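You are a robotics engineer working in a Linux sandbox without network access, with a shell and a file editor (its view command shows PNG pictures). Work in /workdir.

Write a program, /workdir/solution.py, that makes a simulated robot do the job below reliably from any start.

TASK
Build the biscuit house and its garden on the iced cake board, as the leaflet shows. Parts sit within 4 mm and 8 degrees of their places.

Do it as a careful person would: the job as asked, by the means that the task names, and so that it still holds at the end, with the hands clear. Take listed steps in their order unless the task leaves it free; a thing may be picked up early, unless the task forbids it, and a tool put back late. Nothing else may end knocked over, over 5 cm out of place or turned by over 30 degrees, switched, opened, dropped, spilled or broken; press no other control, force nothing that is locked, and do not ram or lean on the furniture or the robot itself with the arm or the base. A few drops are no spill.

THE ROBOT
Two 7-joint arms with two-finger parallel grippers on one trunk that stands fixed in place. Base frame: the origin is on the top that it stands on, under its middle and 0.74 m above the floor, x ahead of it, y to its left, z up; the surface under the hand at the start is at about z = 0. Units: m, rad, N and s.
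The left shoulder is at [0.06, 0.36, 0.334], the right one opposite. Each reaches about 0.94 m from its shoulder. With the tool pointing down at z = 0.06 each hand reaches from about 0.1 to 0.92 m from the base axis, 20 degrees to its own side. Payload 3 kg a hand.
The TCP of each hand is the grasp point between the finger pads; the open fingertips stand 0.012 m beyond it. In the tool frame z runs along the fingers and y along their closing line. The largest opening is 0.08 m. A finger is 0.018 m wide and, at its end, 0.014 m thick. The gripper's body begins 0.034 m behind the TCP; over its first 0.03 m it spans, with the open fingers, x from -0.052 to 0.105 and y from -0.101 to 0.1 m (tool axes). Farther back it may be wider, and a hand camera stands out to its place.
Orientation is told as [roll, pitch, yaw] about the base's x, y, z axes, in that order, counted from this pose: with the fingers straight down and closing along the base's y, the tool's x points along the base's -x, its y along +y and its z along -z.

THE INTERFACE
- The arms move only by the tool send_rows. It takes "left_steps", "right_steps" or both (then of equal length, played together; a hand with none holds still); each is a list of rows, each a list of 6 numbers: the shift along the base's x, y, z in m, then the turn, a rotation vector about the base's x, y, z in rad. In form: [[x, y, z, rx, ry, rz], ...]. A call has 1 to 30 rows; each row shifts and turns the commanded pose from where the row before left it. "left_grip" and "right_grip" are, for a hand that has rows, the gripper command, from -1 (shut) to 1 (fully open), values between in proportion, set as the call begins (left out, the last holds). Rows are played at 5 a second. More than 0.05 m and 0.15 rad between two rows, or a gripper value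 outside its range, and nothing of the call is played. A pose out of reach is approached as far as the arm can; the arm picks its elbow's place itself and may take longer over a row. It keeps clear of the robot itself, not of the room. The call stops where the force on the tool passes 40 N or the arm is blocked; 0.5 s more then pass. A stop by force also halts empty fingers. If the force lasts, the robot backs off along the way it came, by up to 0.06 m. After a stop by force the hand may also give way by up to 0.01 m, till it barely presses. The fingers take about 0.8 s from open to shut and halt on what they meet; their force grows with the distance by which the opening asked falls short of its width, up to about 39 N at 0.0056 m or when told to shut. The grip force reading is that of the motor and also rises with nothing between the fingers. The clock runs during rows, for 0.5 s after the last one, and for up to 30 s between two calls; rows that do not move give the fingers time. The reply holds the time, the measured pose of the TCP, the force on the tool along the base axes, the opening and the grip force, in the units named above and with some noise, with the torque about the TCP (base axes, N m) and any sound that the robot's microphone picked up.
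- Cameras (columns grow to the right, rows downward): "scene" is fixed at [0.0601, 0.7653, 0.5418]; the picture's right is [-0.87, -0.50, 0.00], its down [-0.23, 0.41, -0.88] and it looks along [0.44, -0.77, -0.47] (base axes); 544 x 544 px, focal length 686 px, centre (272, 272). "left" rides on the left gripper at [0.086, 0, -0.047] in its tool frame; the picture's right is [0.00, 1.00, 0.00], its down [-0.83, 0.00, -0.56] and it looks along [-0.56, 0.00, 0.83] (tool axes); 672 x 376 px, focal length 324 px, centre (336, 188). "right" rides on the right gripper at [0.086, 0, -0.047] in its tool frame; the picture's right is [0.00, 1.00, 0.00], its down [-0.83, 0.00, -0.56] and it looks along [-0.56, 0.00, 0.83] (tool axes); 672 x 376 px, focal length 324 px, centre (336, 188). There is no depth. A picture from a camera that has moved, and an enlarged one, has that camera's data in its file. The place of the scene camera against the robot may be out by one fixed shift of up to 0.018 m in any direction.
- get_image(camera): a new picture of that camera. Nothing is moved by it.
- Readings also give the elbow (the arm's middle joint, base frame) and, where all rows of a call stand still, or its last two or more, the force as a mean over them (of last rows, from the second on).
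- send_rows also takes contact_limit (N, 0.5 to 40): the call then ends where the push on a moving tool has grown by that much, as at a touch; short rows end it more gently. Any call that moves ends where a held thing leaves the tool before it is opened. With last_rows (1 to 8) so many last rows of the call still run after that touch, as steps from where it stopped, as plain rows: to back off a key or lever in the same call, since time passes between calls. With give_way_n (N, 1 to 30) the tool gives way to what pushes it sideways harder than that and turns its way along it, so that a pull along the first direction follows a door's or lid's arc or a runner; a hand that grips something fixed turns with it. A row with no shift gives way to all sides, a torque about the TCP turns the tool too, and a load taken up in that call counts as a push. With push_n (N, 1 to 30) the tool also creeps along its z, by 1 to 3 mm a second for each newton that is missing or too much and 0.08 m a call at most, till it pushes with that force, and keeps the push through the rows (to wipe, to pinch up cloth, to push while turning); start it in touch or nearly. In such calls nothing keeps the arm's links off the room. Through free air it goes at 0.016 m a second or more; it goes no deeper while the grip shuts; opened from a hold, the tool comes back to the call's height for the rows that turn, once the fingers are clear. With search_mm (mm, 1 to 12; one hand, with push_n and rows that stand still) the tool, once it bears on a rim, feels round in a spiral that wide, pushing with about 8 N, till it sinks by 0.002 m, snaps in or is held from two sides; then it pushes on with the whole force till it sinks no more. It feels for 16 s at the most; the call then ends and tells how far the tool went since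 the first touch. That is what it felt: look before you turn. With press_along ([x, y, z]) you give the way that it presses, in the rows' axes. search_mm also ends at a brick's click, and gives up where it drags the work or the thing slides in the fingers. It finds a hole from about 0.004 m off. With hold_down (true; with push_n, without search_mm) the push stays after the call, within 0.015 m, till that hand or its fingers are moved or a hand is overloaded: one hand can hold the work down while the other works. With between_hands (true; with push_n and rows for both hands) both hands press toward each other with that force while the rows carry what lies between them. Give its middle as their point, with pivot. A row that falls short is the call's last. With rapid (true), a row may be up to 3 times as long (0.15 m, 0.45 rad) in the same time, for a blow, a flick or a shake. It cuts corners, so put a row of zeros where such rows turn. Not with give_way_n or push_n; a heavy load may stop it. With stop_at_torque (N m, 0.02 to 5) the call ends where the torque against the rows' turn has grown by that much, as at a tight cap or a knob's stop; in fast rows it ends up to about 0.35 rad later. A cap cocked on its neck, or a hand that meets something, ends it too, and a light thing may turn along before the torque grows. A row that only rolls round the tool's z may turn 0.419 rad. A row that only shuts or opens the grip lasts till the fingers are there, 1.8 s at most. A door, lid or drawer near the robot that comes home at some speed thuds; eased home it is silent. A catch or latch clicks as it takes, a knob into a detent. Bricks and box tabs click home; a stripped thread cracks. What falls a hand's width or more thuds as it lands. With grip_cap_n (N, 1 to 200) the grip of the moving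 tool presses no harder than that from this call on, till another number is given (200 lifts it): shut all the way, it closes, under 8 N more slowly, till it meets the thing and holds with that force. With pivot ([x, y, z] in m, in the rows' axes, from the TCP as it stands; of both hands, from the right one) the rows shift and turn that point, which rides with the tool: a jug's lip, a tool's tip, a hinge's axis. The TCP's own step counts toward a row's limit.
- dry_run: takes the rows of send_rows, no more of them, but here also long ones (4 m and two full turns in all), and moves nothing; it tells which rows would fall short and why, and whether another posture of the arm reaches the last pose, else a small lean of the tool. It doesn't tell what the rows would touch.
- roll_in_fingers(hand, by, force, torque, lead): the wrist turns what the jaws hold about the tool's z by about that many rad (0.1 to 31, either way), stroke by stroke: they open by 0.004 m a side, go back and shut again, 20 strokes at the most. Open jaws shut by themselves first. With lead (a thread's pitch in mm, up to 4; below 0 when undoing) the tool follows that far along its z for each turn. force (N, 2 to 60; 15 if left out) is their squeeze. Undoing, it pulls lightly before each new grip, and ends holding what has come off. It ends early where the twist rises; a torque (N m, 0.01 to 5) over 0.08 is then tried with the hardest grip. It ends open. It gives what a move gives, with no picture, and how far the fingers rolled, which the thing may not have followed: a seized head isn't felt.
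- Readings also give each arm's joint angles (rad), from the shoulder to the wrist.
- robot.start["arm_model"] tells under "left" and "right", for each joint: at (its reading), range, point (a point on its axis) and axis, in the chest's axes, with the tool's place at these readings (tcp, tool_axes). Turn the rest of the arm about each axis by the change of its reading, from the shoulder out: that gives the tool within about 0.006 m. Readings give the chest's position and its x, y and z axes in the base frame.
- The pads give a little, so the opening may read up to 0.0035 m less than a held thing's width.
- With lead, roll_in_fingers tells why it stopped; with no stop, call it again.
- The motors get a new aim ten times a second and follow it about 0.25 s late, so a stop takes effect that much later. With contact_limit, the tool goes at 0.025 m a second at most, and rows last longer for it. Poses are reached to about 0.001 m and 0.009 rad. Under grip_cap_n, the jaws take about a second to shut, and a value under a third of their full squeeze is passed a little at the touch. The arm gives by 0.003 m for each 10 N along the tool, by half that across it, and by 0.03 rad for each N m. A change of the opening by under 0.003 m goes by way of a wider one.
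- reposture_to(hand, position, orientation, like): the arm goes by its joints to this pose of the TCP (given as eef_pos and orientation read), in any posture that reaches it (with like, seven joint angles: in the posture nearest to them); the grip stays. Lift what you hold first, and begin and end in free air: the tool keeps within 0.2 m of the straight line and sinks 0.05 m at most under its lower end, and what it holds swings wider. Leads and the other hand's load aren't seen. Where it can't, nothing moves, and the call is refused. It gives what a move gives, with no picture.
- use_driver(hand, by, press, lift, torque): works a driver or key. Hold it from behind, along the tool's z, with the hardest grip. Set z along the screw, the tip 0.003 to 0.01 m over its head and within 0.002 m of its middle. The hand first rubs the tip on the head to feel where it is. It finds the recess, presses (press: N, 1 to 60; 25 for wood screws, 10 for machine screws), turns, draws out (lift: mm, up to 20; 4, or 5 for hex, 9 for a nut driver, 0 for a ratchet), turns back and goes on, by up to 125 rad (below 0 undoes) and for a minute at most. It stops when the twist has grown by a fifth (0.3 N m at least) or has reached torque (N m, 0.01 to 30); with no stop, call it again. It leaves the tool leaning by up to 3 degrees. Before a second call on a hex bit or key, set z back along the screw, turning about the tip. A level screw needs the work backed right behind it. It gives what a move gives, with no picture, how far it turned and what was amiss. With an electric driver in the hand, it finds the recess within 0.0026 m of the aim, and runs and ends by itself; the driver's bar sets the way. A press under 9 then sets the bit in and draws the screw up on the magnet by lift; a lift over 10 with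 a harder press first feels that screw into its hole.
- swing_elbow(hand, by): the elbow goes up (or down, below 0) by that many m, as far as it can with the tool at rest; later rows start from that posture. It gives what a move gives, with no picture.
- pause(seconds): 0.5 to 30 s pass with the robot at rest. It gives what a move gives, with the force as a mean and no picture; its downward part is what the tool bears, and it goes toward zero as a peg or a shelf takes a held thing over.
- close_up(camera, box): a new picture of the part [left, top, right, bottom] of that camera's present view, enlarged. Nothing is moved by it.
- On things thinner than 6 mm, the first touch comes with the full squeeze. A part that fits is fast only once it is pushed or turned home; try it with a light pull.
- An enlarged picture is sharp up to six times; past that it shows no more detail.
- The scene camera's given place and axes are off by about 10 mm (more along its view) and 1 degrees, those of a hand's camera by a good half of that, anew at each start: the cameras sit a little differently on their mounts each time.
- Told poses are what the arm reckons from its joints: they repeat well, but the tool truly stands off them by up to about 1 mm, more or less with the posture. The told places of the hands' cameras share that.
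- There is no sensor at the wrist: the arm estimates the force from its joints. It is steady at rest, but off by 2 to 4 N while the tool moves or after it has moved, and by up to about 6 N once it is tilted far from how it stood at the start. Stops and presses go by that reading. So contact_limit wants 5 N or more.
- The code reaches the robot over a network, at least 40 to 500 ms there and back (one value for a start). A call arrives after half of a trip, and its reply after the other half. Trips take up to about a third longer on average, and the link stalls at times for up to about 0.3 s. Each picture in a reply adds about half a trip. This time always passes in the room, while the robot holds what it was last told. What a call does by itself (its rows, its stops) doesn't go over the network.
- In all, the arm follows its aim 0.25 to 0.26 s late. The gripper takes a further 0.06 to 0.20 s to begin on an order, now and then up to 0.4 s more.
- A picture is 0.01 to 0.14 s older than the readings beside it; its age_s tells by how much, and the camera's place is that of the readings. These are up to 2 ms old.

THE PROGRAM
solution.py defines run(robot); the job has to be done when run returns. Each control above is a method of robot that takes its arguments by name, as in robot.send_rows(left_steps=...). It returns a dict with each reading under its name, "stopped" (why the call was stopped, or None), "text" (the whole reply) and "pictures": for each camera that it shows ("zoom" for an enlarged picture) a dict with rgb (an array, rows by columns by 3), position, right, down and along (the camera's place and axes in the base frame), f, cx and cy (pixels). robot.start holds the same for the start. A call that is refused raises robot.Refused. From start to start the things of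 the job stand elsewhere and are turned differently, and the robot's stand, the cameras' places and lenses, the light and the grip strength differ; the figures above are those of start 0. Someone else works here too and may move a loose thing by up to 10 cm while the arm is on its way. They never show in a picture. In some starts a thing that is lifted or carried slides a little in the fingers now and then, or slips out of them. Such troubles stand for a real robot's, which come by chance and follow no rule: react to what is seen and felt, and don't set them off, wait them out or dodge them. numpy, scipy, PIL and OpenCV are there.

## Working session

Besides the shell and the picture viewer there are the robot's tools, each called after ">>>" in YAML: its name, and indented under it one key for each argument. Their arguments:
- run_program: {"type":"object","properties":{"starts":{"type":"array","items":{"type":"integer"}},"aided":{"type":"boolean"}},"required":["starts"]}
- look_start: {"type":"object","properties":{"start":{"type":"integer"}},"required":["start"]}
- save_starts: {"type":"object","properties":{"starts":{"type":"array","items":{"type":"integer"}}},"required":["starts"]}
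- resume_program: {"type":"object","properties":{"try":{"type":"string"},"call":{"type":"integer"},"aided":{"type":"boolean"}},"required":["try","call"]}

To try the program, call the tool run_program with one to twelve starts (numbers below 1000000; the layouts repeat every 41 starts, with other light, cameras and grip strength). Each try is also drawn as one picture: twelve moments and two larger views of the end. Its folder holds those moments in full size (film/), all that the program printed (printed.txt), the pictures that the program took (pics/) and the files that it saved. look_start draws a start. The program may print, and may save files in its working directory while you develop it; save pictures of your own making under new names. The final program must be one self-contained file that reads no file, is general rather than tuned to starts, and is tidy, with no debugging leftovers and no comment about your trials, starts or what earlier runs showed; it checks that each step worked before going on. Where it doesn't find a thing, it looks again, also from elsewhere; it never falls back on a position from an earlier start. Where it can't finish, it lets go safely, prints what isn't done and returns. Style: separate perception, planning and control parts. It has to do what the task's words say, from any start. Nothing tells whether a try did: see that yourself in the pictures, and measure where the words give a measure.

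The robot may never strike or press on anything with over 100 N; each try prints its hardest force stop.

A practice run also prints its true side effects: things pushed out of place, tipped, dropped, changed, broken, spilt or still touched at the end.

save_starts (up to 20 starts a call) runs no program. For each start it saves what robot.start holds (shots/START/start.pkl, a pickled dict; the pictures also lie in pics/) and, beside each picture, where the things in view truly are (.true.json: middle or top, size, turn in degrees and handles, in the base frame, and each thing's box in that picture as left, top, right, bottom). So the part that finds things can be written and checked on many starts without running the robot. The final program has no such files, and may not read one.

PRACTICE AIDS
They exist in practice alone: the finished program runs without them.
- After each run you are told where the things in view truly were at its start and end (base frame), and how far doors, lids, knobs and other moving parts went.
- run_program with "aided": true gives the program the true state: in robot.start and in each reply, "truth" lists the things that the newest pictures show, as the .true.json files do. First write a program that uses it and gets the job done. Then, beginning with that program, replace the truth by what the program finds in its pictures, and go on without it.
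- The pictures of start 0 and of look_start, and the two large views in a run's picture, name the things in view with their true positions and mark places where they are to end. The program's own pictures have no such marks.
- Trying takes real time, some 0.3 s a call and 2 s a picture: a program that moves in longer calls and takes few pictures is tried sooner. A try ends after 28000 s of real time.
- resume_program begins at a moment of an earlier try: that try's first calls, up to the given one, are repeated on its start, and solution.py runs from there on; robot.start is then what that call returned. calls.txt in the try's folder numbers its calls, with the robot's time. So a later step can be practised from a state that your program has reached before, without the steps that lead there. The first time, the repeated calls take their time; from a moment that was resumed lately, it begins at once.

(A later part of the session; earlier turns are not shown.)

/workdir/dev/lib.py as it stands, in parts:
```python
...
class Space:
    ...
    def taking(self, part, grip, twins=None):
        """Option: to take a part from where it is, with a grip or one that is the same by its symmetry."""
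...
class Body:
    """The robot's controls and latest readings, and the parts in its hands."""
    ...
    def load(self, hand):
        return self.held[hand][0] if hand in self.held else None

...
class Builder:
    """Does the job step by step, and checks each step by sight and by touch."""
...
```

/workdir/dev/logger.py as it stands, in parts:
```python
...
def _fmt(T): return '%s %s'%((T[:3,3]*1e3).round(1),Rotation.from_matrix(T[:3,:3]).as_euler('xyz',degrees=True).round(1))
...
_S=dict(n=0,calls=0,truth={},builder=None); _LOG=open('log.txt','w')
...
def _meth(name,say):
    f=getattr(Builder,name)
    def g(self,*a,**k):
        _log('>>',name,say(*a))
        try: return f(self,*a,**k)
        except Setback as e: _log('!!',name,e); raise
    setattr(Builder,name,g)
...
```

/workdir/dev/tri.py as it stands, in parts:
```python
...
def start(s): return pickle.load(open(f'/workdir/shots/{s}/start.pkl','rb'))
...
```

```bash
cd /workdir && cat src/50_body.py; cat build.py; cat dev/logger.py; cat dev/drop.py; cat dev/stuck.py
```

```text
# ======================================================================================
# Control: moving and taking pictures
# ======================================================================================

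TOUCH = 7  # N by which the push may grow before a guarded move ends
BRISK, GENTLE, CREEP = 0.1, 0.025, 0.009  # m/s
MOST_ROWS = 30  # in one call


class Body:
    """The robot's controls and latest readings, and the parts in its hands."""

    def __init__(self, robot):
        self.robot, self.readings = robot, dict(robot.start)
        self.arms = {hand: Arm(robot.start, hand) for hand in HANDS}
        self.lenses = {hand: Lens(self.arms[hand]) for hand in HANDS}
        self.whole_pictures = {}
        self.held = {}  # hand: (part, grip)

    def _call(self, control, **arguments):
        reply = getattr(self.robot, control)(**arguments)
        self.readings.update(reply)
        for hand, (part, grip) in list(self.held.items()):
            part.pose = self.tool(hand) @ inverse(grip.tool)
            if self.opening(hand) < 0.35 * grip.width:
                del self.held[hand]
                raise Setback("it slipped out of the fingers", part)
        return reply

    def tool(self, hand):
        axes = Rotation.from_euler("xyz", self.readings[hand + "_orientation"]).as_matrix() @ TOOL_DOWN
        return self.arms[hand].error(self.posture(hand)) @ pose(self.readings[hand + "_eef_pos"], axes)

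    def posture(self, hand):
        return np.array(self.readings[hand + "_joint angles"])

    def opening(self, hand):
        return self.readings[hand + "_gripper_width"]

    def load(self, hand):
        return self.held[hand][0] if hand in self.held else None

    def on_tool(self, hand):
        """Balls round the hand and what it holds."""
        result = [PALM_BALLS, finger_balls(self.opening(hand))]
        if hand in self.held:
            part, grip = self.held[hand]
            result.append(balls(apply(inverse(grip.tool), part.kind.probes), 8 * MM))
        return np.vstack(result)

    def _rows(self, hand, rows, **options):
        """Play rows; tells whether they ran without a stop."""
        return not self._call("send_rows", **{hand + "_steps": rows.tolist()}, **options)["stopped"]

    def is_at(self, hand, target, within):
        miss = difference(self.tool(hand), target)
        return length(miss[:3]) < within and length(miss[3:]) < 0.03

    def can_glide(self, hand, targets):
        """Whether the robot would take the tool from here straight through the poses; if not, the posture is noted."""
        rows = [difference(*leg).tolist() for leg in zip([self.tool(hand)] + targets, targets)]
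        if "fall short" not in self.robot.dry_run(**{hand + "_steps": rows})["text"]:
            return True
        self.arms[hand].refused.append(self.arms[hand].approach(self.posture(hand)[None], targets[0])[0][0])
        return False

    def glide(self, hand, target, speed=BRISK, touch=None):
        """Move the tool straight to a pose, aiming anew with each call; tells whether it got there."""
        way = difference(self.tool(hand), target)
        count = int(max(length(way[:3]) / (speed / 5), length(way[3:]) / 0.06)) + 1
        for to_go in range(count, 0, -MOST_ROWS):
            rows = np.tile(difference(self.tool(hand), target) / to_go, (min(to_go, MOST_ROWS), 1))
            if not self._rows(hand, rows, **({"contact_limit": touch} if touch else {})):
                break
        return self.is_at(hand, target, 2 * MM)

    def feel(self, hand, target, touches):
        """Creep to a pose, giving up after so many touches or one that gained no ground; tells whether it got there."""
        for _ in range(touches):
            before = length(difference(self.tool(hand), target)[:3])
            if self.glide(hand, target, CREEP, TOUCH):
                return True
            if length(difference(self.tool(hand), target)[:3]) > before - MM:
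                break
        return False

    def _reposture(self, hand, posture):
        tool = self.arms[hand].tool(posture)
        orientation = Rotation.from_matrix(tool[:3, :3] @ TOOL_DOWN).as_euler("xyz")
        try:
            reply = self._call("reposture_to", hand=hand, position=tool[:3, 3].tolist(),
                               orientation=orientation.tolist(), like=posture.tolist())
        except self.robot.Refused:
            return False
        if not self.is_at(hand, tool, 8 * MM):
            raise Setback(f"the {hand} arm did not arrive: {reply['stopped']}")
        return True

    def swing(self, hand, start, end):
        """Turn the joints evenly from one posture to another; tells whether the robot went all the way.

        A stretch that is long, or for which the robot finds no way, is taken in halves.
        """
        span, middle = np.abs(end - start)[:6].max(), (start + end) / 2
        if span < 1.1 and self._reposture(hand, end):
            return True
        if span > 0.15:
            return self.swing(hand, start, middle) and self.swing(hand, middle, end)
        self.arms[hand].refused.append(end)
        return False

    def set_fingers(self, hand, opening, squeeze=15):
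        grip = {hand + "_grip": float(2 * opening / WIDEST - 1)}
        self._rows(hand, np.zeros((9 if opening == 0 else 4, 6)), grip_cap_n=squeeze, **grip)

    def view(self, hand, focus=None):
        """A picture of a hand's camera, enlarged to the focus points if there are any."""
        if focus is None or hand not in self.whole_pictures:
            picture = self.whole_pictures[hand] = self._call("get_image", camera=hand)["pictures"][hand]
        else:
            whole = self.whole_pictures[hand]
            size = np.array(np.shape(whole["rgb"])[1::-1])
            local = apply(inverse(self.tool(hand) @ CAMERA @ self.lenses[hand].mount), focus)
            scale = whole["f"] / np.maximum(local[:, 2:], 0.02)
            low, high = ((local[:, :2] + rim) * scale + (whole["cx"], whole["cy"]) for rim in (-0.025, 0.025))
            low, high = np.clip(low.min(0), 0, size), np.clip(high.max(0), 0, size)
            span = size * max(((high - low) / size).max(), 0.22)
            corner = np.clip((low + high - span) / 2, 0, size - span)
            picture = self._call("close_up", camera=hand, box=np.r_[corner, corner + span].tolist())["pictures"]["zoom"]
        other = OTHER[hand]
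        blockers = [self.arms[other].balls(self.posture(other), PALM_BALLS)[0],
                    self.arms[hand].balls(self.posture(hand), PALM_BALLS[:0])[0, self.arms[hand].links < 2]]
        blockers += [balls(Boxes(fingers(self.opening(side)), self.tool(side)).skin(), 0.7 * GRAIN) for side in HANDS]
        return View(picture, self.lenses[hand], self.posture(hand), np.vstack(blockers))


"""python build.py [dev|final]: joins src/ into solution.py (and lib.py for offline tests)."""
import glob,sys
code=''.join(open(f).read() for f in sorted(glob.glob('/workdir/src/[0-8]*.py'))).rstrip()+'\n'
open('/workdir/dev/lib.py','w').write(code)
if len(sys.argv)>1:
    if sys.argv[1]!='final': code+='\n\n'+open('/workdir/dev/logger.py').read()+''.join('\n'+open(f).read() for f in sys.argv[2:])
    open('/workdir/solution.py','w').write(code)
# ---- development logger ----
np.set_printoptions(suppress=True,linewidth=200)
import pickle as _pk, time as _tm, traceback as _tb
def _fmt(T): return '%s %s'%((T[:3,3]*1e3).round(1),Rotation.from_matrix(T[:3,:3]).as_euler('xyz',degrees=True).round(1))
def _ff(f): return 'None' if f is None else '%s sup %.2f n %d rough %.2f doubt %.2f'%(_fmt(f.pose),f.support,f.count,f.roughness,f.doubt*1e3)
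_S=dict(n=0,calls=0,truth={},builder=None); _LOG=open('log.txt','w')
def _log(*a): print('[%d %.0fs cpu%.0f m%d]'%(_S['calls'],_S.get('clock',0),_tm.process_time(),_rss()),*a,file=_LOG,flush=True)
_call0=Body._call
def _call1(self,control,**a):
    _S['calls']+=1
    try: r=_call0(self,control,**a)
    except self.robot.Refused as e: _S['calls']-=1; _log('REFUSED',e,a.get('hand') and self.posture(a['hand']),np.round(a.get('like',0),2)); raise
    _S['clock']=self.readings['clock']; _S['lasttruth']=r.get('truth')
    h=a.get('hand') or ('left' if 'left_steps' in a else 'right')
    odd={k:v for k,v in r.items() if not k.startswith(('left_','right_','chest')) and k not in ('clock','text','pictures','truth','taken') and v is not None and 'allow a turn' not in k}
    if control=='reposture_to':
        _log('  repost',h,np.round(a['like'],2),'dq %.2f'%np.abs(self.posture(h)-a['like']).max(),((self.tool(h)[:3,3]-a['position'])*1e3).round(1),'w',self.opening(h),odd or '')
    elif control=='send_rows':
        rows=np.array(a[h+'_steps'])
        _log('  rows',h,len(rows),(rows.sum(0)*1e3).round(1),{k:round(v,2) for k,v in a.items() if 'steps' not in k},'->',r[h+'_eef_pos'],r[h+'_orientation'],'F',r[h+'_ft_force'],'w',self.opening(h),r[h+'_finger_force'],odd or '')
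    return r
Body._call=_call1
_view0=View.__init__
def _view1(self,picture,lens,q,rb):
    _view0(self,picture,lens,q,rb); self.n=_S['n']; _S['n']+=1; b=_S['builder']
    hand=[h for h in HANDS if b.body.lenses[h] is lens][0]
    p=dict(picture); p['rgb']=cv2.imencode('.png',np.asarray(p['rgb'],'u1'))[1]
    w=b.world
    _pk.dump(dict(picture=p,hand=hand,balls=rb.astype('f4'),mount=lens.mount,offsets=lens.arm.offsets,gains=lens.gains,truth=_S.get('lasttruth'),call=_S['calls'],q=b.body.posture(hand),
        board=w and w.board,parts=w and [(q.kind.name,q.pose) for q in w.parts]),open('v%03d.pkl'%self.n,'wb'))
    _log('  view',self.n,hand,'f %.0f'%self.focal,'eye',self.eye.round(3),'along',self.frame[:3,2].round(2))
View.__init__=_view1
_b0=Builder.__init__
def _b1(self,robot): _S['builder']=self; _b0(self,robot)
Builder.__init__=_b1
def _wrap(name,say):
    f=globals()[name]
    def g(*a,**k):
        r=f(*a,**k); _log(name,say(r,*a)); return r
    globals()[name]=g
_wrap('see_board',lambda r,*a:_ff(r))
_wrap('calibrate',lambda r,s:_fmt(r)+''.join('\n     %s %s %s'%(h,_fmt(l.mount),(l.arm.offsets*1e3).round(1)) for h,l in _S['builder'].body.lenses.items()))
_wrap('search',lambda r,k,v,*a:'%s %s'%(k.name,_ff(r)))
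def _saytrack(r,k,g,l,v,c,*a):
    _pk.dump(dict(kind=k.name,guess=g,leeway=l,views=[(x.n,None) for x in v],cloud=c.astype('f4'),result=r.pose),open('t%03d_%s.pkl'%(_S['calls'],k.name.split()[0]),'wb'))
    return '%s %s %s moved %s'%(k.name,[x.n for x in v],_ff(r),_fmt(inverse(g)@r.pose))
_wrap('track',_saytrack)
_wrap('fit_resting',lambda r,k,*a:'%s %s'%(k.name,_ff(r)))
def _eul(T): return Rotation.from_matrix(T[:3,:3]@TOOL_DOWN).as_euler('xyz',degrees=True).round()
def _meth(name,say):
    f=getattr(Builder,name)
    def g(self,*a,**k):
        _log('>>',name,say(*a))
        try: return f(self,*a,**k)
        except Setback as e: _log('!!',name,e); raise
    setattr(Builder,name,g)
_meth('advance',lambda p:'%s %d'%(p[0].kind.name,len(p)))
_meth('come_to',lambda h,s:'%s %s %s goal %s'%(h,(s.tool[:3,3]*1e3).round(1),_eul(s.tool),s.goal is not None and _fmt(s.goal)))
_meth('take',lambda t:'%s %s grip %s tool %s q %s'%(t.hand,_fmt(t.part.pose),(t.grip.tool[:3,3]*1e3).round(),_eul(t.taking.tool),t.taking.postures[1].round(1)))
for _n in ('seek','review','let_go'): _meth(_n,lambda *a:'')
_run0=run
def run(robot):
    try: _run0(robot)
    except Exception: print(_tb.format_exc()[-200:]); _log(_tb.format_exc())
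    print('calls',_S['calls'],'views',_S['n'],'clock',_S.get('clock'),'cpu %.0f'%_tm.process_time(),'MB',__import__('resource').getrusage(0).ru_maxrss//1024)
_ls0=least_squares
def least_squares(f,x,**k):
    r=_ls0(f,x,**k)
    if k.get('loss')=='soft_l1' and len(x)==3: _log('BOARD',(r.x*1e3).round(2),'n',len(r.fun),'agree %.2f'%np.mean(np.abs(r.fun)<2))
    return r
# harness: plates are dropped once, during the lift or on the way
_dropped=set(); _skip=set(); _P=0.6
def _rng(self): return _S.setdefault('rng',np.random.default_rng(int(abs(self.world.board[0,3])*1e8)))
def _release(self,hand,step):
    b=self.body; part,grip=b.held[hand]; _log('DROP',part.kind.name,_fmt(part.pose)); _S['arm']=None
    b._rows(hand,np.tile(step,(3,1)),**{hand+'_grip':float(2*(grip.width+.012)/WIDEST-1)}); b.set_fingers(hand,0)
_take0=Builder.take
def _take1(self,t):
    _take0(self,t); rng=_rng(self)
    if t.place and t.place not in _dropped:
        _dropped.add(t.place)
        if rng.random()<_P:
            if rng.random()<.25: _release(self,t.hand,np.r_[rng.normal(size=2)*.003,.004,0,0,0])
            else: _S['arm']=rng.uniform(.05,.85)
Builder.take=_take1
_swing0=Body.swing
def _swing1(self,hand,a,e):
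    if _S.get('arm') and hand in self.held:
        s=_S['arm']; _S['arm']=None; arm=self.arms[hand]; q=a+s*(e-a)
        if _swing0(self,hand,a,q):
            d=difference(arm.tool(q),arm.tool(q+.05*(e-a))); _release(_S['builder'],hand,d/max(1,length(d[:3])/.02,length(d[3:])/.1))
    return _swing0(self,hand,a,e)
Body.swing=_swing1
_plan0=Builder.plan
def _plan1(self,pl):
    r=_plan0(self,pl) if self.tries[pl]<11 else None
    if not r and self.tries[pl]>3: _skip.add(pl); _log('SKIP',pl.kind.name)
    return r
Builder.plan=_plan1
_filled0=Builder.is_filled
def _needs(self,pl):
    return [o for o in self.world.places[:self.world.places.index(pl)] if o.kind is not pl.kind and lies_over(pl,o)] if pl.kind in (ROOF,CHIMNEY,GABLE,TALL_TREE) else []
Builder.is_filled=lambda self,pl: pl in _skip or any(o in _skip or any(u in _skip for u in _needs(self,o)) for o in _needs(self,pl)) or _filled0(self,pl)
_meth('hand_over',lambda t:t.hand)
_meth('set_down',lambda h,s:'%s %s'%(_S['builder'].body.load(h).kind.name,'place' if any(length((s.goal-p.pose)[:,3])<.001 or p.kind is ROOF and s.goal[2,3]>.05 for p in _S['builder'].world.places) else 'aside'))
_print=print
def print(*a,**k):
    if 'file' in k or str(a[0]).startswith('calls') or 'Error' in str(a[0]): _print(*a,**k)
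    else: _log('PRINT',*a)
import sys; sys.path.insert(0,'/workdir/dev')
from why import *
CASES=(('029_start85',78,GABLE),('029_start85',148,TALL_TREE),('029_start86',178,ROOF),('032_start216',77,GABLE),('032_start219',83,WALL),('032_start219',232,TALL_TREE),('032_start223',160,ROOF))
if __name__=='__main__':
  for run,v,kind in CASES:
    b,W=real(run,v,int(run.split('start')[1])%41); t=time.time()
    ps=[p for p in b.spare() if p.kind is kind and angle(p.pose[:3,2],Z)>15*DEGREE]
    r=choose(b.space(h,p).shove(p) for p in ps for h in HANDS)
    print(run,kind.name,'%.0fs'%(time.time()-t),r and (r.hand,(r.part.middle*1e3).round(),fmt(r.taking.tool@pose(axes=TOOL_DOWN)),(r.taking.way_out*1e3).round()),flush=True)
```

```bash
cd /workdir && ls runs | tail -20; for r in 032_start216 032_start219 029_start85 029_start86 032_start223; do echo == $r; grep -n "SKIP\|DROP" runs/$r/log.txt | cut -c1-120; done; head -5 runs/032_start216/calls.txt
```

```text
029_start95
030_start100
030_start101
030_start102
030_start103
030_start104
030_start105
031_start200
031_start201
031_start202
031_start203
031_start204
031_start205
031_start210
032_start212
032_start214
032_start216
032_start219
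032_start223
032_start227
== 032_start216
149:[93 219s cpu37 m337] DROP wall [286.2  84.6 121.1] [-0.4 -0.2 90.1]
217:[139 338s cpu44 m337] DROP gable [426.8  54.  121.3] [ 0.1 -0.  89.6]
263:[169 412s cpu54 m339] DROP gable [473.5  49.1 123.4] [-0.2 -0.2 90.3]
358:[227 603s cpu144 m343] SKIP gable
371:[234 635s cpu161 m343] SKIP gable
391:[245 690s cpu162 m343] DROP door [ 406.8 -237.2  126.8] [  -4.3   -6.6 -135.8]
582:[389 1046s cpu201 m343] DROP tall tree half [ 470.3 -544.    93.4] [-0.2  0.  91.1]
679:[460 1237s cpu210 m343] DROP fence [ 360.2 -439.9   69.7] [ 0.3  0.1 89.8]
999:[699 1920s cpu401 m351] DROP orange gumdrop [ 274.  -378.6   70.5] [ 87.7 -40.1  45.7]
1068:[750 2044s cpu424 m351] DROP yellow gumdrop [ 570.  -590.3   72.2] [-0.4  0.3 -1.2]
== 032_start219
125:[79 162s cpu34 m317] DROP wall [286.8 285.3  69.4] [-0.1  0.3 90. ]
161:[105 226s cpu40 m317] DROP wall [287.8 289.5  69. ] [  0.1  -0.7 -90. ]
328:[231 633s cpu1192 m306] SKIP wall
340:[237 679s cpu1445 m306] SKIP wall
388:[270 791s cpu1448 m306] DROP short tree half [ 414.5 -239.4   69.1] [-2.6 -0.  90.3]
426:[297 857s cpu1455 m323] DROP short tree half [ 415.4 -344.3   69.7] [-2.9 -0.2 89.6]
585:[416 1168s cpu1487 m345] DROP tall tree half [ 468.  -215.    99.7] [-0.2  0.4 75.3]
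628:[444 1241s cpu1493 m345] DROP tall tree half [ 377.8 -148.9  111.6] [ 0.5 -0.  15.5]
1097:[789 2150s cpu1660 m347] SKIP tall tree half
1124:[808 2204s cpu1662 m347] DROP fence [ 361.  -240.3   68. ] [-0.2  0.5 90.1]
1159:[833 2262s cpu1667 m347] DROP fence [ 360.9 -344.    69.2] [ 0.9  0.2 90.3]
1376:[995 2647s cpu1691 m347] DROP orange gumdrop [ 280.7 -338.1   53.6] [-0.1 -0.1  0.7]
1423:[1027 2744s cpu1717 m347] DROP purple gumdrop [ 308.  -378.4  104.4] [  47.6  -32.2 -123.5]
1618:[1172 3113s cpu1779 m347] DROP yellow gumdrop [ 246.2 -133.2   97. ] [-0.2  0.1 17.5]
== 029_start85
129:[81 167s cpu26 m330] DROP wall [289.9 267.7  87.4] [-0.2  0.2 90. ]
196:[133 322s cpu76 m350] DROP wall [287.6 261.2  59.2] [ 59.5  -0.2 -90. ]
326:[229 574s cpu99 m350] DROP gable [472.1 261.1 106.1] [-0.2 -0.1 89.8]
368:[257 645s cpu121 m350] SKIP gable
375:[259 659s cpu128 m350] SKIP gable
430:[297 762s cpu133 m350] DROP short tree half [ 421.3 -327.9   80.3] [-2.5  0.6 89. ]
548:[383 971s cpu149 m350] DROP tall tree half [ 462.  -267.8  133. ] [ 0.1 -0.1 50.8]
599:[418 1053s cpu155 m350] DROP tall tree half [ 379.  -153.2  115.2] [  0.2  -1.6 161.7]
789:[552 1486s cpu321 m350] SKIP tall tree half
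809:[565 1548s cpu322 m350] DROP fence [ 360.2 -237.8   69.3] [ 0.1  0.4 90. ]
989:[696 1938s cpu366 m350] DROP orange gumdrop [ 539.2 -253.8   41.3] [ 0.4  0.  -1. ]
== 029_start86
128:[80 140s cpu28 m323] DROP wall [285.5 228.8 115.8] [ 0.  -0.1 90.3]
167:[105 195s cpu32 m323] DROP wall [284.6 176.8  72.3] [-0.2  0.4 90.4]
273:[181 360s cpu40 m323] DROP gable [428.1 302.3 116.4] [ 0.4 -0.4 90. ]
330:[221 463s cpu52 m323] DROP gable [469.9 285.  103.8] [ 0.2  0.2 89.9]
746:[532 1235s cpu173 m324] DROP roof [232.3  -0.7  94. ] [  4.5  11.7 -69.8]
845:[607 1410s cpu449 m337] SKIP roof
900:[645 1526s cpu458 m337] DROP short tree half [ 393.6 -196.3   75.7] [-1.1  0.4 90. ]
1057:[762 1780s cpu474 m337] DROP fence [ 357.3 -237.7   69.7] [ 0.3  0.3 89.8]
1103:[794 1855s cpu481 m337] DROP fence [ 286.9 -159.1  124.2] [  -5.1   -6.4 -127.9]
1463:[1056 2491s cpu620 m337] DROP yellow gumdrop [313.6 -76.1 200.9] [-0.6  0.2 86.2]
== 032_start223
125:[79 148s cpu31 m309] DROP wall [285.5 284.   69.5] [ 0.3  0.4 90. ]
231:[157 327s cpu42 m318] DROP gable [428.7 319.1 124.1] [ 0.4  0.4 90.6]
387:[272 601s cpu76 m321] DROP door [261.1   5.2 131.4] [  -4.8    2.3 -117.7]
507:[356 828s cpu123 m334] DROP roof [357.4 269.4 193.4] [44.8 -7.4 20.9]
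556:[389 913s cpu134 m334] DROP roof [595.6 174.9 347.7] [-14.4 -16.2  57.4]
745:[529 1302s cpu333 m355] SKIP roof
836:[595 1484s cpu345 m355] DROP tall tree half [ 455.7 -250.3  143.9] [ 0.3 -0.  40.5]
1129:[823 2035s cpu422 m355] DROP purple gumdrop [ 558.7 -294.7   52.3] [ 0.1 -1.3  7.4]
1183:[863 2137s cpu444 m355] DROP yellow gumdrop [ 192.1 -394.6   39. ] [  0.    0.  -16.4]
1 3.3 s send_rows
2 3.5 s get_image
3 4.2 s close_up
4 6.7 s reposture_to
5 8.9 s reposture_to
```

```bash
cd /workdir && cat dev/why.py; python build.py; time python dev/stuck.py
```

```text
import sys,time; sys.path.insert(0,'/workdir/dev')
from mock import *
import collections
# why do stances fail?
def why(s,tool,widths,wi,wo):
    if angle(tool[:3,2],-Z)>95*DEGREE: return 'tilt'
    if s.hand_room(tool,max(widths))<.6e-3: return 'hand'
    if min(s.hand_room(shifted(tool,sh*w),wd) for sh in (.15,.4,.7,1) for wd,w in zip(widths,(wi,wo)))<.6e-3: return 'handway'
    P=s.arm.postures(tool)[:8]
    if not len(P): return 'ik'
    (en,a),(ex,b)=(s.arm.approach(P,shifted(tool,w)) for w in (wi,wo))
    if not (a&b).any(): return 'ikway'
    g=s.gaps(np.vstack([en,P,ex]),PALM_BALLS,True)[1]; room=g.min(1).reshape(3,-1).min(0)
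    if not (a&b&(room>5e-3)).any(): return 'arm'
    return 'OK'
def report(n,kind,idx,pi=0):
    m=Mock(n); b=Builder(m); W=b.world=true_world(n); done=[]
    for pl in W.places[:idx]:
        ps=[p for p in W.parts if p.kind is pl.kind and p not in done]
        if ps: ps[0].pose=pl.pose; done.append(ps[0])
    pl=W.places[idx]; p=[p for p in W.parts if p.kind is kind and p not in done][pi]; print(n,kind.name,fmt(p.pose))
    for h in HANDS:
        s=b.space(h,p); C=collections.Counter()
        for g in grips(kind):
            rank=['tilt','hand','handway','ik','ikway','arm','OK']
            t=max((why(s,T,(g.width+EASE,g.width),-.065*T[:3,2],Z*(max(kind.sinks,25)+35)*MM) for T in [p.pose@tw@g.tool for tw in kind.twins]),key=rank.index)
            u=max((why(s,T,(g.width,g.width+EASE),Z*(kind.sinks+45)*MM,-.07*T[:3,2]) for T in [shifted(pl.pose@tw@g.tool,.002*Z) for tw in kind.twins]),key=rank.index)
            if 'OK' in (t,u): print('  ',h,(g.tool[:3,3]*1e3).round(),g.tool[:3,2].round(2),'y',g.tool[:3,1].round(),t,u)
if __name__=='__main__':
    report(5,DOOR,4); report(5,CHIMNEY,7)
def blame(s,T,ways):
    P=s.arm.postures(T)[:8]
    if not len(P): return
    A=[s.arm.approach(P,shifted(T,w)) for w in ways]; ok=A[0][1]&A[1][1]
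    if not ok.any(): return
    Q=np.stack([A[0][0],P,A[1][0]],1)[ok]; best=None
    for q in Q:
        c,gp=s.gaps(q,PALM_BALLS,True); i,j=np.unravel_index(gp.argmin(),gp.shape); pt=c[i,j]; d=length(s.other_arm[:,:3]-pt)-s.other_arm[:,3]
        o=dict(trunk=TRUNK.distance(pt[None])[0],other=d.min(),room=s.world.room(pt[None])[0],sup=s.world.supports.distance(pt[None])[0] if j<11 else 9,cloud=s.tree.query(pt)[0] if j<11 else 9)
        k=min(o,key=o.get); r=(round(gp[i,j]*1e3),'stage %d ball %d %s %.0f(%d)'%(i,j,k,o[k]*1e3,d.argmin()),pt.round(2).tolist(),q[1].round(1).tolist())
        best=max(best or r,r)
    return best
def setup(n,kind,idx):
    b=Builder(Mock(n)); W=b.world=true_world(n); done=[]
    for pl in W.places[:idx]:
        ps=[p for p in W.parts if p.kind is pl.kind and p not in done]
        if ps: ps[0].pose=pl.pose; done.append(ps[0])
    return b,W,[p for p in W.parts if p.kind is kind and p not in done][0]
def real(run,view,n):
    import pickle
    d=pickle.load(open(f'/workdir/runs/{run}/v{view:03d}.pkl','rb')); b=Builder(Mock(n)); W=b.world=World(d['board']); K={k.name:k for k,_ in PLACES}
    W.parts=[Part(K[a],T) for a,T in d['parts']]
    return b,W
029_start85 gable 14s ('left', array([445., 269.,  61.]), '[444.  181.7  66.8] [ 0.  25.  -0.9]', array([  4., 277.,   0.]))
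029_start85 tall tree half 36s ('left', array([ 435., -110.,   36.]), '[460.8 -81.2  46.3] [  0.    0.  -42.2]', array([-73., -81.,   0.]))
029_start86 roof 91s ('right', array([165.,  17.,   2.]), '[183.3 -71.6  14.6] [ 0.  25.  11.6]', array([-46., 225.,   0.]))
032_start216 gable 12s ('left', array([436.,  45.,  54.]), '[436.2 -41.7  57.9] [ 0.   0.  -0.1]', array([  0., 277.,   0.]))
032_start219 wall 20s ('left', array([264., 281.,  34.]), '[264.2 197.   38.5] [   0.     0.  -179.8]', array([ -1., 274.,   0.]))
032_start219 tall tree half 13s None
032_start223 roof 3s None
real	3m9.742s
user	3m8.707s
sys	0m1.196s
```

```bash
cd /workdir && sed -n 1,75p src/20_robot.py; for p in "032_start219 679" "029_start85 659" "029_start86 1410" "032_start216 635" "029_start85 1486"; do set -- $p; awk -v t=$2 '$2>t-4 && $2<t+6' runs/$1/calls.txt | tr '\n' ';'; echo; done
```

```text
# ======================================================================================
# Known sizes: the robot
# ======================================================================================

TOOL_DOWN = np.diag([-1.0, 1.0, -1.0])
CAMERA = pose((0.086, 0, -0.047), turn(-34.2 * DEGREE * Y) @ turn(np.pi / 2 * Z))
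PAD = 3 * MM * Z  # the middle of the pads, from the TCP
WIDEST = 0.08
EASY_POSTURE = np.array([0.3, 0, 0, 2.2, 0, 1.1, -0.4])
TRUNK = Boxes([((-250, 70), (-68, 68), (-100, 105)), ((-250, 0), (-45, 45), (0, 600)), ((-250, 0), (-80, 80), (600, 1500))])
PARKED = np.array([0.1, -1.05, 0, 2.45, 0, 1.55, 0.1])
MOST_RECLINE = 1.3  # rad that an upper arm may lean back; past that, the robot picks postures of its own
DRUM = (0.104, 0.165)  # radius and height of the room that the robot keeps round the foot of each arm

# The hand behind its fingers: body, flange and wrist; plug; camera stalk; camera.
PALM = [((-21, 21), (-105, 105), (-110, -32)), ((-35, 35), (-35, 35), (-110, -87)), ((-48, 48), (-92, 92), (-155, -105)),
        ((-52.5, -20), (-17, 17), (-82, -43)),
        ((20, 55), (-9, 9), (-102, -77)), ((55, 85), (-9, 9), (-93, -67)),
        ((74, 97), (-16, 16), (-85, -49)), ((97, 103), (-16, 16), (-78, -52)), ((103, 110), (-16, 16), (-74, -61))]
PALM_BALLS = np.array([(0, y, z, 28) for y in (-84, -56, -28, 0, 28, 56, 84) for z in (-54, -88)]
                      + [(0, y, -130, 48) for y in (-45, 0, 45)]
                      + [(-38, 0, -62, 26), (93, 0, -67, 24), (60, 0, -83, 16), (35, 0, -92, 16)]) * MM


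def pointing(yaw, pitch):
    """The tool's axes, from degrees."""
    return turn(Z * yaw * DEGREE) @ turn(Y * pitch * DEGREE) @ TOOL_DOWN


def fingers(opening):
    """The limits of the boxes that make up both fingers; the first four are the pads."""
    steps = [(9, (0, 14.5), (-6, 10)), (7, (0, 14.5), (10, 12)), (9.3, (6, 17.5), (-10, -6)),
             (9.8, (6, 21), (-15, -10)), (10.5, (6, 26.5), (-35, -15))]
    return [((-x, x), side * (np.array(ys) + opening / 2 / MM), zs) for x, ys, zs in steps for side in (-1, 1)]


@lru_cache(maxsize=None)
def hand_skin(opening):
    """Points all over the hand, and by how much its bulk is overstated at each."""
    rounded, sharp = Boxes(PALM[:3]).skin(30 * MM), Boxes(PALM[3:] + fingers(opening)).skin(30 * MM)
    return np.vstack([rounded, sharp]), np.repeat([5 * MM, 0], [len(rounded), len(sharp)])


def finger_balls(opening):
    return np.array([(0, side * (opening / 2 / MM + y), z, 15) for side in (-1, 1) for y, z in ((7, 2), (16, -20))]) * MM


class Arm:
    """The kinematics and the rough bulk of one arm. Postures are rows of seven joint angles."""

    def __init__(self, start, hand):
        model = start["arm_model"][hand]
        chest = pose(start["chest position"], turn(turn_vector(np.transpose(start["chest axes"]))))
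        self.hand, self.zero, self.range = hand, np.array(model["at"]), np.array(model["range"]).T
        self.range[0, 1] = -MOST_RECLINE
        self.points = apply(chest, np.array(model["point"]))
        self.axes = unit(np.array(model["axis"])) @ chest[:3, :3].T
        self.tool_at_zero = chest @ pose(model["tcp"], turn(turn_vector(np.transpose(model["tool_axes"]))))
        self.cross = np.array([np.cross(np.eye(3), axis) for axis in self.axes])
        self.links, self.bulk = self._bulk()
        self.offsets = np.zeros(7)  # by how much the joints truly stand off their readings
        self.refused = []  # postures that the robot would not go to

    def _bulk(self):
        """Balls that fill the links, and for each the last joint that moves it."""
        shoulder, _, upper, elbow, wrist = self.points[:5]
        forearm = self.axes[4] * np.sign(self.axes[4] @ (wrist - elbow))
        bulge = self.axes[5] * (-1 if self.hand == "left" else 1)
        rows = [(0, shoulder - drop * Z, r) for drop, r in ((0.17, 0.064), (0.13, 0.066), (0.09, 0.075))]
        rows += [(0, shoulder + side * 0.065 * self.axes[1], 0.075) for side in (-1, 0, 1)]
        rows += [(1, shoulder + share * (upper - shoulder), 0.07) for share in (0.3, 0.5, 0.7, 0.9)]
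        rows += [(2, elbow + side * 0.055 * self.axes[3], 0.066) for side in (-1, 1)]
        rows += [(4, wrist - back * forearm + out * bulge, r) for back, out, r in (
            (0.31, 0, 0.066), (0.24, 0, 0.064), (0.18, 0.04, 0.055), (0.12, 0.07, 0.05), (0.06, 0.08, 0.05),
            (0, 0.07, 0.062), (0, 0, 0.058))]
237 676.1 s reposture_to;238 676.3 s close_up;239 678.7 s reposture_to;240 678.9 s close_up;
267 658.9 s reposture_to;268 659.2 s get_image;
635 1410.4 s reposture_to;636 1410.5 s close_up;
241 633.0 s reposture_to;242 634.9 s reposture_to;243 635.2 s close_up;
578 1482.8 s reposture_to;579 1486.4 s reposture_to;580 1486.7 s close_up;
```

```bash
cd /workdir && cat > dev/resume.py <<'E'
_B0=Body.__init__
def _B1(self,robot):
    if 'arm_model' not in robot.start: robot.start['arm_model']=_pk.load(open('/workdir/shots/0/start.pkl','rb'))['arm_model']
    _B0(self,robot)
Body.__init__=_B1
_meth('shove',lambda t:'%s %s %s'%(t.hand,_fmt(t.taking.tool),t.taking.way_out))
_meth('hand_over',lambda t:t.hand)
_adv0=Builder.advance
def _adv1(self,places):
    if _S.setdefault('first',places[0].kind) is not places[0].kind: self.tries[places[0]]=99; return
    return _adv0(self,places)
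Builder.advance=_adv1
E
ls shots | head -3; python build.py dev dev/resume.py
for p in "032_start219 679" "029_start85 660" "029_start86 1410" "032_start216 635" "029_start85 1486"; do set -- $p; awk -v t=$2 '$2<t && $4=="get_image"' runs/$1/calls.txt | tail -3| tr '\n' ';'; echo; done; grep -n "BOARD" runs/032_start219/log.txt | sed -n 1,12p | cut -c1-60; grep "BOARD" runs/029_start86/log.txt | cut -c1-14 | tr '\n' ' '; echo;  grep "BOARD" runs/029_start85/log.txt | cut -c1-14 | tr '\n' ' '
```

```text
0
1
10
224 578.9 s get_image;230 624.2 s get_image;236 669.4 s get_image;
248 597.4 s get_image;250 600.9 s get_image;268 659.2 s get_image;
628 1388.2 s get_image;630 1390.9 s get_image;632 1397.6 s get_image;
188 437.5 s get_image;227 574.3 s get_image;238 624.1 s get_image;
489 1219.0 s get_image;491 1222.8 s get_image;575 1471.5 s get_image;
111:[68 130s cpu34 m317] BOARD [-0.05 -0.03  0.07] n 261 agr
136:[87 176s cpu34 m317] BOARD [ 0.26 -0.02  0.07] n 261 agr
172:[113 242s cpu40 m317] BOARD [ 0.08  0.03 -0.77] n 261 ag
231:[156 381s cpu182 m345] BOARD [ 0.1  -0.   -0.64] n 256 a
300:[215 534s cpu463 m306] BOARD [ 0.03 -0.07 -0.49] n 256 a
311:[221 579s cpu701 m306] BOARD [ 0.06  0.05 -0.42] n 257 a
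322:[227 624s cpu942 m306] BOARD [ 0.08  0.02 -0.22] n 255 a
334:[233 669s cpu1192 m306] BOARD [ 0.17 -0.13  0.31] n 256 
346:[239 714s cpu1445 m306] BOARD [0.25 0.08 0.07] n 256 agr
377:[262 767s cpu1446 m306] BOARD [ 0.16 -0.02 -0.51] n 230 
396:[275 799s cpu1448 m306] BOARD [ 0.14  0.05 -0.35] n 235 
436:[304 870s cpu1455 m323] BOARD [0.12 0.14 0.05] n 235 agr
[68 111s cpu27 [87 152s cpu28 [112 207s cpu3 [145 279s cpu3 [173 337s cpu3 [185 366s cpu4 [225 470s cpu5 [277 592s cpu6 [312 686s cpu8 [348 785s cpu1 [467 1101s cpu [524 1214s cpu [536 1241s cpu [595 1382s cpu [609 1446s cpu [634 1500s cpu [652 1538s cpu [695 1629s cpu [726 1699s cpu [752 1756s cpu [769 1791s cpu [798 1862s cpu [901 2132s cpu [952 2271s cpu [999 2364s cpu [1029 2430s cp [1060 2498s cp 
[69 133s cpu26 [89 182s cpu27 [137 331s cpu7 [176 423s cpu8 [221 547s cpu9 [233 583s cpu9 [259 659s cpu1 [261 668s cpu1 [286 731s cpu1 [304 776s cpu1 [347 876s cpu1 [372 939s cpu1 [390 984s cpu1 [422 1060s cpu [462 1200s cpu [547 1471s cpu [555 1520s cpu [572 1562s cpu [613 1672s cpu [684 1899s cpu [700 1946s cpu [745 2048s cpu [774 2120s cpu 
```

>>> resume_program:
  try: "032_start219"
  call: 236
  aided: true

```text
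start 219: the program ran to its end; ended at 1177 s after 192 calls; force stops 0; side effects: none; picture: runs/033_start219/film.png
truly, at the start (base frame, m): biscuit wall middle [0.24, 0.285, 0.039], turned -90.0 degrees; biscuit roof middle [0.332, 0.285, 0.045], turned -90.0 degrees; biscuit gable middle [0.424, 0.285, 0.06], turned -90.0 degrees; biscuit fence middle [0.36, -0.24, 0.027], turned -90.0 degrees; short tree half middle [0.415, -0.24, 0.034], turned -90.0 degrees; tall tree half middle [0.47, -0.24, 0.048], turned -90.0 degrees; biscuit wall middle [0.286, 0.285, 0.039], turned -90.0 degrees; biscuit roof middle [0.378, 0.285, 0.045], turned -90.0 degrees; biscuit gable middle [0.47, 0.285, 0.06], turned -90.0 degrees; biscuit fence middle [0.36, -0.345, 0.027], turned -90.0 degrees; short tree half middle [0.415, -0.345, 0.034], turned -90.0 degrees; tall tree half middle [0.47, -0.345, 0.048], turned -90.0 degrees; biscuit door middle [0.305, -0.24, 0.032], turned -90.0 degrees; biscuit chimney middle [0.197, -0.411, 0.021], turned -55.0 degrees; yellow gumdrop middle [0.187, -0.254, 0.01], turned 140.0 degrees; purple gumdrop middle [0.343, -0.461, 0.009], turned -31.0 degrees
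truly, at the end (base frame, m): biscuit wall middle [0.39, 0.096, 0.052], turned -180.0 degrees; biscuit roof middle [0.332, 0.285, 0.045], turned -90.0 degrees; biscuit gable middle [0.424, 0.285, 0.06], turned -90.0 degrees; biscuit fence middle [0.36, -0.24, 0.027], turned -90.0 degrees; short tree half middle [0.415, -0.24, 0.034], turned -90.0 degrees; tall tree half middle [0.47, -0.24, 0.048], turned -90.0 degrees; biscuit wall middle [0.391, 0.016, 0.052], turned 0.0 degrees; biscuit roof middle [0.378, 0.285, 0.045], turned -90.0 degrees; biscuit gable middle [0.47, 0.285, 0.06], turned -90.0 degrees; biscuit fence middle [0.36, -0.345, 0.027], turned -90.0 degrees; short tree half middle [0.415, -0.345, 0.034], turned -90.0 degrees; tall tree half middle [0.47, -0.345, 0.048], turned -90.0 degrees; biscuit door middle [0.305, -0.24, 0.032], turned -90.0 degrees; biscuit chimney middle [0.197, -0.411, 0.021], turned -55.0 degrees; yellow gumdrop middle [0.187, -0.254, 0.01], turned 140.0 degrees; purple gumdrop middle [0.343, -0.461, 0.009], turned -31.0 degrees
At the wall: it had to be pushed clear first.
Stopped: too many tries have failed.
Not in its place: gable, gable, door, roof, roof, chimney, short tree half, short tree half, tall tree half, tall tree half, fence, fence, orange gumdrop, purple gumdrop, yellow gumdrop.
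calls 185 views 54 clock 1176.7 cpu 217 MB 474
```

View /workdir/runs/033_start219/film.png

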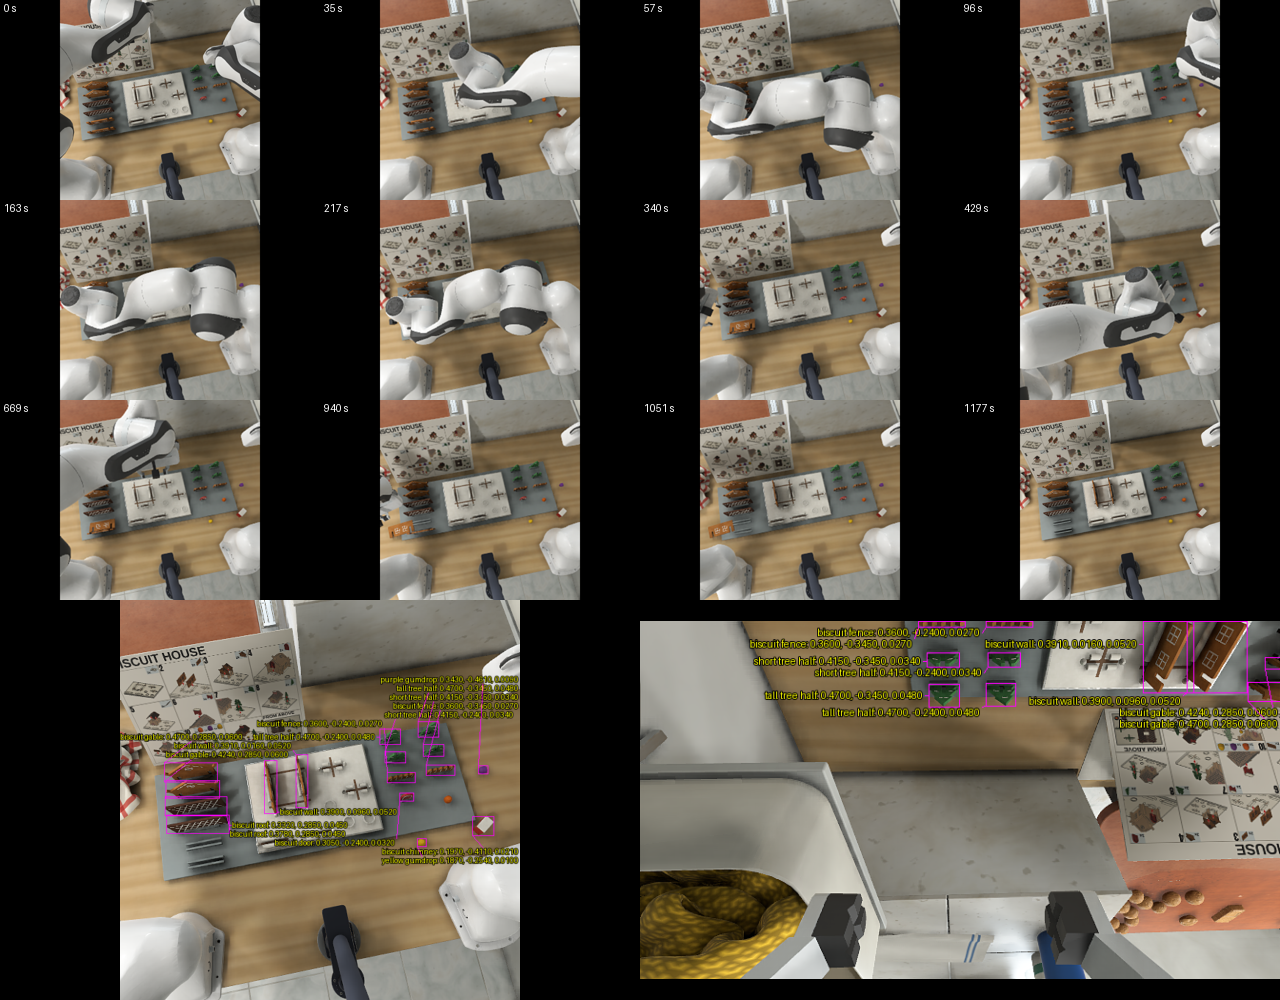

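```bash
cd /workdir && grep -n -A14 ">> shove" runs/033_start219/log.txt | cut -c1-220; grep ">> take\|!!\|>> hand_over\|>> seek" runs/033_start219/log.txt | cut -c1-200
```

```text
115:[70 806s cpu175 m346] >> shove left [254.3 191.6  38.1] [180.   0. -12.] [0.05809281 0.27390733 0.        ]
116-[71 844s cpu175 m346]   rows left 9 [0. 0. 0. 0. 0. 0.] {'grip_cap_n': 15, 'left_grip': -1.0} -> [0.2162, 0.1524, 0.1106] [0.0, -0.799, 1.309] F [1.6, -0.2, 0.0] w 0.0 7.4 
117-[71 844s cpu175 m346] >> come_to left [254.3 191.6  38.1] [  0.   0. 168.] goal False
118-[72 845s cpu175 m346]   repost left [ 0.95 -0.19  0.28  2.74 -0.4   1.29 -3.5 ] dq 0.01 [-0.3 -0.6 -0.1] w 0.0 
119-[73 848s cpu175 m346]   repost left [ 0.63 -0.07  0.51  2.73  0.32  0.86 -2.31] dq 0.12 [0.6 0.1 0. ] w 0.0 
120-[74 850s cpu175 m346]   repost left [ 0.32  0.04  0.74  2.71  1.05  0.43 -1.12] dq 0.01 [ 0.6 -0.2  0.5] w 0.0 
121-[75 853s cpu175 m346]   repost left [ 0.01  0.16  0.97  2.7   1.78 -0.01  0.07] dq 0.04 [ 1.  -0.2  0.3] w 0.0 
122-[76 855s cpu175 m346]   repost left [-0.3   0.28  1.2   2.68  2.5  -0.44  1.27] dq 0.04 [-0.1  0.4  0. ] w 0.0 
123-[77 862s cpu175 m346]   rows left 30 [  0.1  -0.3 -52.7   1.9   0.2  -2.1] {'contact_limit': 7} -> [0.2544, 0.192, 0.0487] [0.003, 0.0, 2.93] F [-0.4, -0.2, 0.1] w 0.0 8.2 
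124-[78 864s cpu175 m346]   rows left 7 [ -0.5  -0.3 -10.7   3.4   0.    1.4] {'contact_limit': 7} -> [0.2534, 0.1915, 0.0389] [-0.005, 0.0, 2.93] F [-0.5, 0.7, 1.4] w 0.0 7.8 
125-[79 871s cpu175 m346]   rows left 30 [11.3 52.7 -0.2 -0.8  0.3  0.3] {'contact_limit': 7} -> [0.2657, 0.2459, 0.0383] [-0.005, 0.0, 2.93] F [-1.2, -1.7, 0.0] w 0.0 7.6 
126-[80 878s cpu175 m346]   rows left 30 [11.  52.3 -0.1 -1.   0.4  0.3] {'contact_limit': 7} -> [0.277, 0.2965, 0.0381] [-0.005, 0.0, 2.93] F [-1.2, -1.7, -0.4] w 0.0 7.9 
127-[81 885s cpu175 m346]   rows left 30 [10.9 52.8 -0.  -1.4  0.6  0.4] {'contact_limit': 7} -> [0.2892, 0.3508, 0.0379] [-0.005, 0.0, 2.93] F [-0.7, -1.3, 1.3] w 0.0 7.8 
128-[82 891s cpu175 m346]   rows left 30 [10.4 52.1  0.1 -2.1  0.9  0.6] {'contact_limit': 7} -> [0.2985, 0.4015, 0.0385] [-0.007, 0.0, 2.93] F [-0.1, -1.3, -0.3] w 0.0 7.4 
129-[83 898s cpu175 m346]   rows left 30 [11.3 53.2 -0.4 -5.8  1.9  1.2] {'contact_limit': 7} -> [0.3105, 0.4556, 0.0385] [-0.002, -0.002, 2.934] F [-0.6, -0.8, -0.5] w 0.0 7.4 
[86 906s cpu175 m346] !! shove it had to be pushed clear first
[86 906s cpu175 m346] !! advance it had to be pushed clear first
[93 917s cpu175 m346] >> seek 
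[105 945s cpu181 m353] >> take right [240.4 286.4  10. ] [-8.8  0.3 90.3] grip [26.  0. 49.] tool [  9.  14. -87.] q [ 1.2  0.6  0.1  2.  -0.5  0.2 -3. ]
[135 1021s cpu211 m353] >> take right [300.5 395.3  12.2] [ 90.3   0.3 -83.8] grip [-22.   8.  29.] tool [  0.  30. -84.] q [ 0.9  1.2  0.5  1.3 -0.5  0.3 -3.3]
[147 1082s cpu211 m353] >> hand_over right
```

>>> resume_program:
  try: "029_start85"
  call: 268
  aided: true

```text
start 85: the program ran to its end; ended at 1009 s after 153 calls; force stops 0; side effects: none; picture: runs/034_start85/film.png
truly, at the start (base frame, m): biscuit wall middle [0.24, 0.285, 0.039], turned -90.0 degrees; biscuit roof middle [0.332, 0.285, 0.045], turned -90.0 degrees; biscuit gable middle [0.424, 0.285, 0.06], turned -90.0 degrees; biscuit fence middle [0.36, -0.24, 0.027], turned -90.0 degrees; short tree half middle [0.415, -0.24, 0.034], turned -90.0 degrees; tall tree half middle [0.47, -0.24, 0.048], turned -90.0 degrees; biscuit wall middle [0.286, 0.285, 0.039], turned -90.0 degrees; biscuit roof middle [0.378, 0.285, 0.045], turned -90.0 degrees; biscuit gable middle [0.47, 0.285, 0.06], turned -90.0 degrees; biscuit fence middle [0.36, -0.345, 0.027], turned -90.0 degrees; short tree half middle [0.415, -0.345, 0.034], turned -90.0 degrees; tall tree half middle [0.47, -0.345, 0.048], turned -90.0 degrees; biscuit door middle [0.305, -0.24, 0.032], turned -90.0 degrees; biscuit chimney middle [0.27, -0.36, 0.031], turned 166.0 degrees; yellow gumdrop middle [0.517, -0.185, 0.01], turned -145.0 degrees; purple gumdrop middle [0.523, -0.334, 0.01], turned -27.0 degrees
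truly, at the end (base frame, m): biscuit wall middle [0.391, 0.015, 0.052], turned 180.0 degrees; biscuit roof middle [0.332, 0.285, 0.045], turned -90.0 degrees; biscuit gable middle [0.435, 0.054, 0.073], turned -90.0 degrees; biscuit fence middle [0.36, -0.24, 0.027], turned -90.0 degrees; short tree half middle [0.415, -0.24, 0.034], turned -90.0 degrees; tall tree half middle [0.47, -0.24, 0.048], turned -90.0 degrees; biscuit wall middle [0.39, 0.095, 0.052], turned -1.0 degrees; biscuit roof middle [0.378, 0.285, 0.045], turned -90.0 degrees; biscuit gable middle [0.347, 0.055, 0.073], turned -90.0 degrees; biscuit fence middle [0.36, -0.345, 0.027], turned -90.0 degrees; short tree half middle [0.415, -0.345, 0.034], turned -90.0 degrees; tall tree half middle [0.47, -0.345, 0.048], turned -90.0 degrees; biscuit door middle [0.305, -0.24, 0.032], turned -90.0 degrees; biscuit chimney middle [0.27, -0.36, 0.031], turned 166.0 degrees; yellow gumdrop middle [0.517, -0.185, 0.01], turned -145.0 degrees; purple gumdrop middle [0.523, -0.334, 0.01], turned -27.0 degrees
Stopped: too many tries have failed.
Not in its place: door, roof, roof, chimney, short tree half, short tree half, tall tree half, tall tree half, fence, fence, orange gumdrop, purple gumdrop, yellow gumdrop.
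calls 147 views 48 clock 1009.1 cpu 73 MB 823
```

```bash
cd /workdir && grep ">> take\|!!\|>> hand_over\|>> seek\|>> shove" runs/034_start85/log.txt | cut -c1-200
```

```text
[69 806s cpu66 m319] >> take left [471.2 269.3  18.8] [-30.3   0.2  90.4] grip [50.  0. 50.] tool [ 34.  25. -69.] q [ 0.6  0.3 -0.1  2.6 -1.3  0.7  0.4]
[97 879s cpu69 m319] >> take right [285.8 285.4   9.6] [ 0.4  0.1 90.2] grip [ 0.  0. 84.] tool [ 0.  0. 90.] q [ 1.1  0.7  0.1  1.7 -0.1  0.8 -0.3]
[124 948s cpu70 m319] >> take left [424.8 286.6  10.1] [-8.5 -0.2 90.1] grip [ 0.  0. 84.] tool [  8.   0. -90.] q [ 0.2  0.  -0.1  2.9 -0.4  0.1 -1.1]
```

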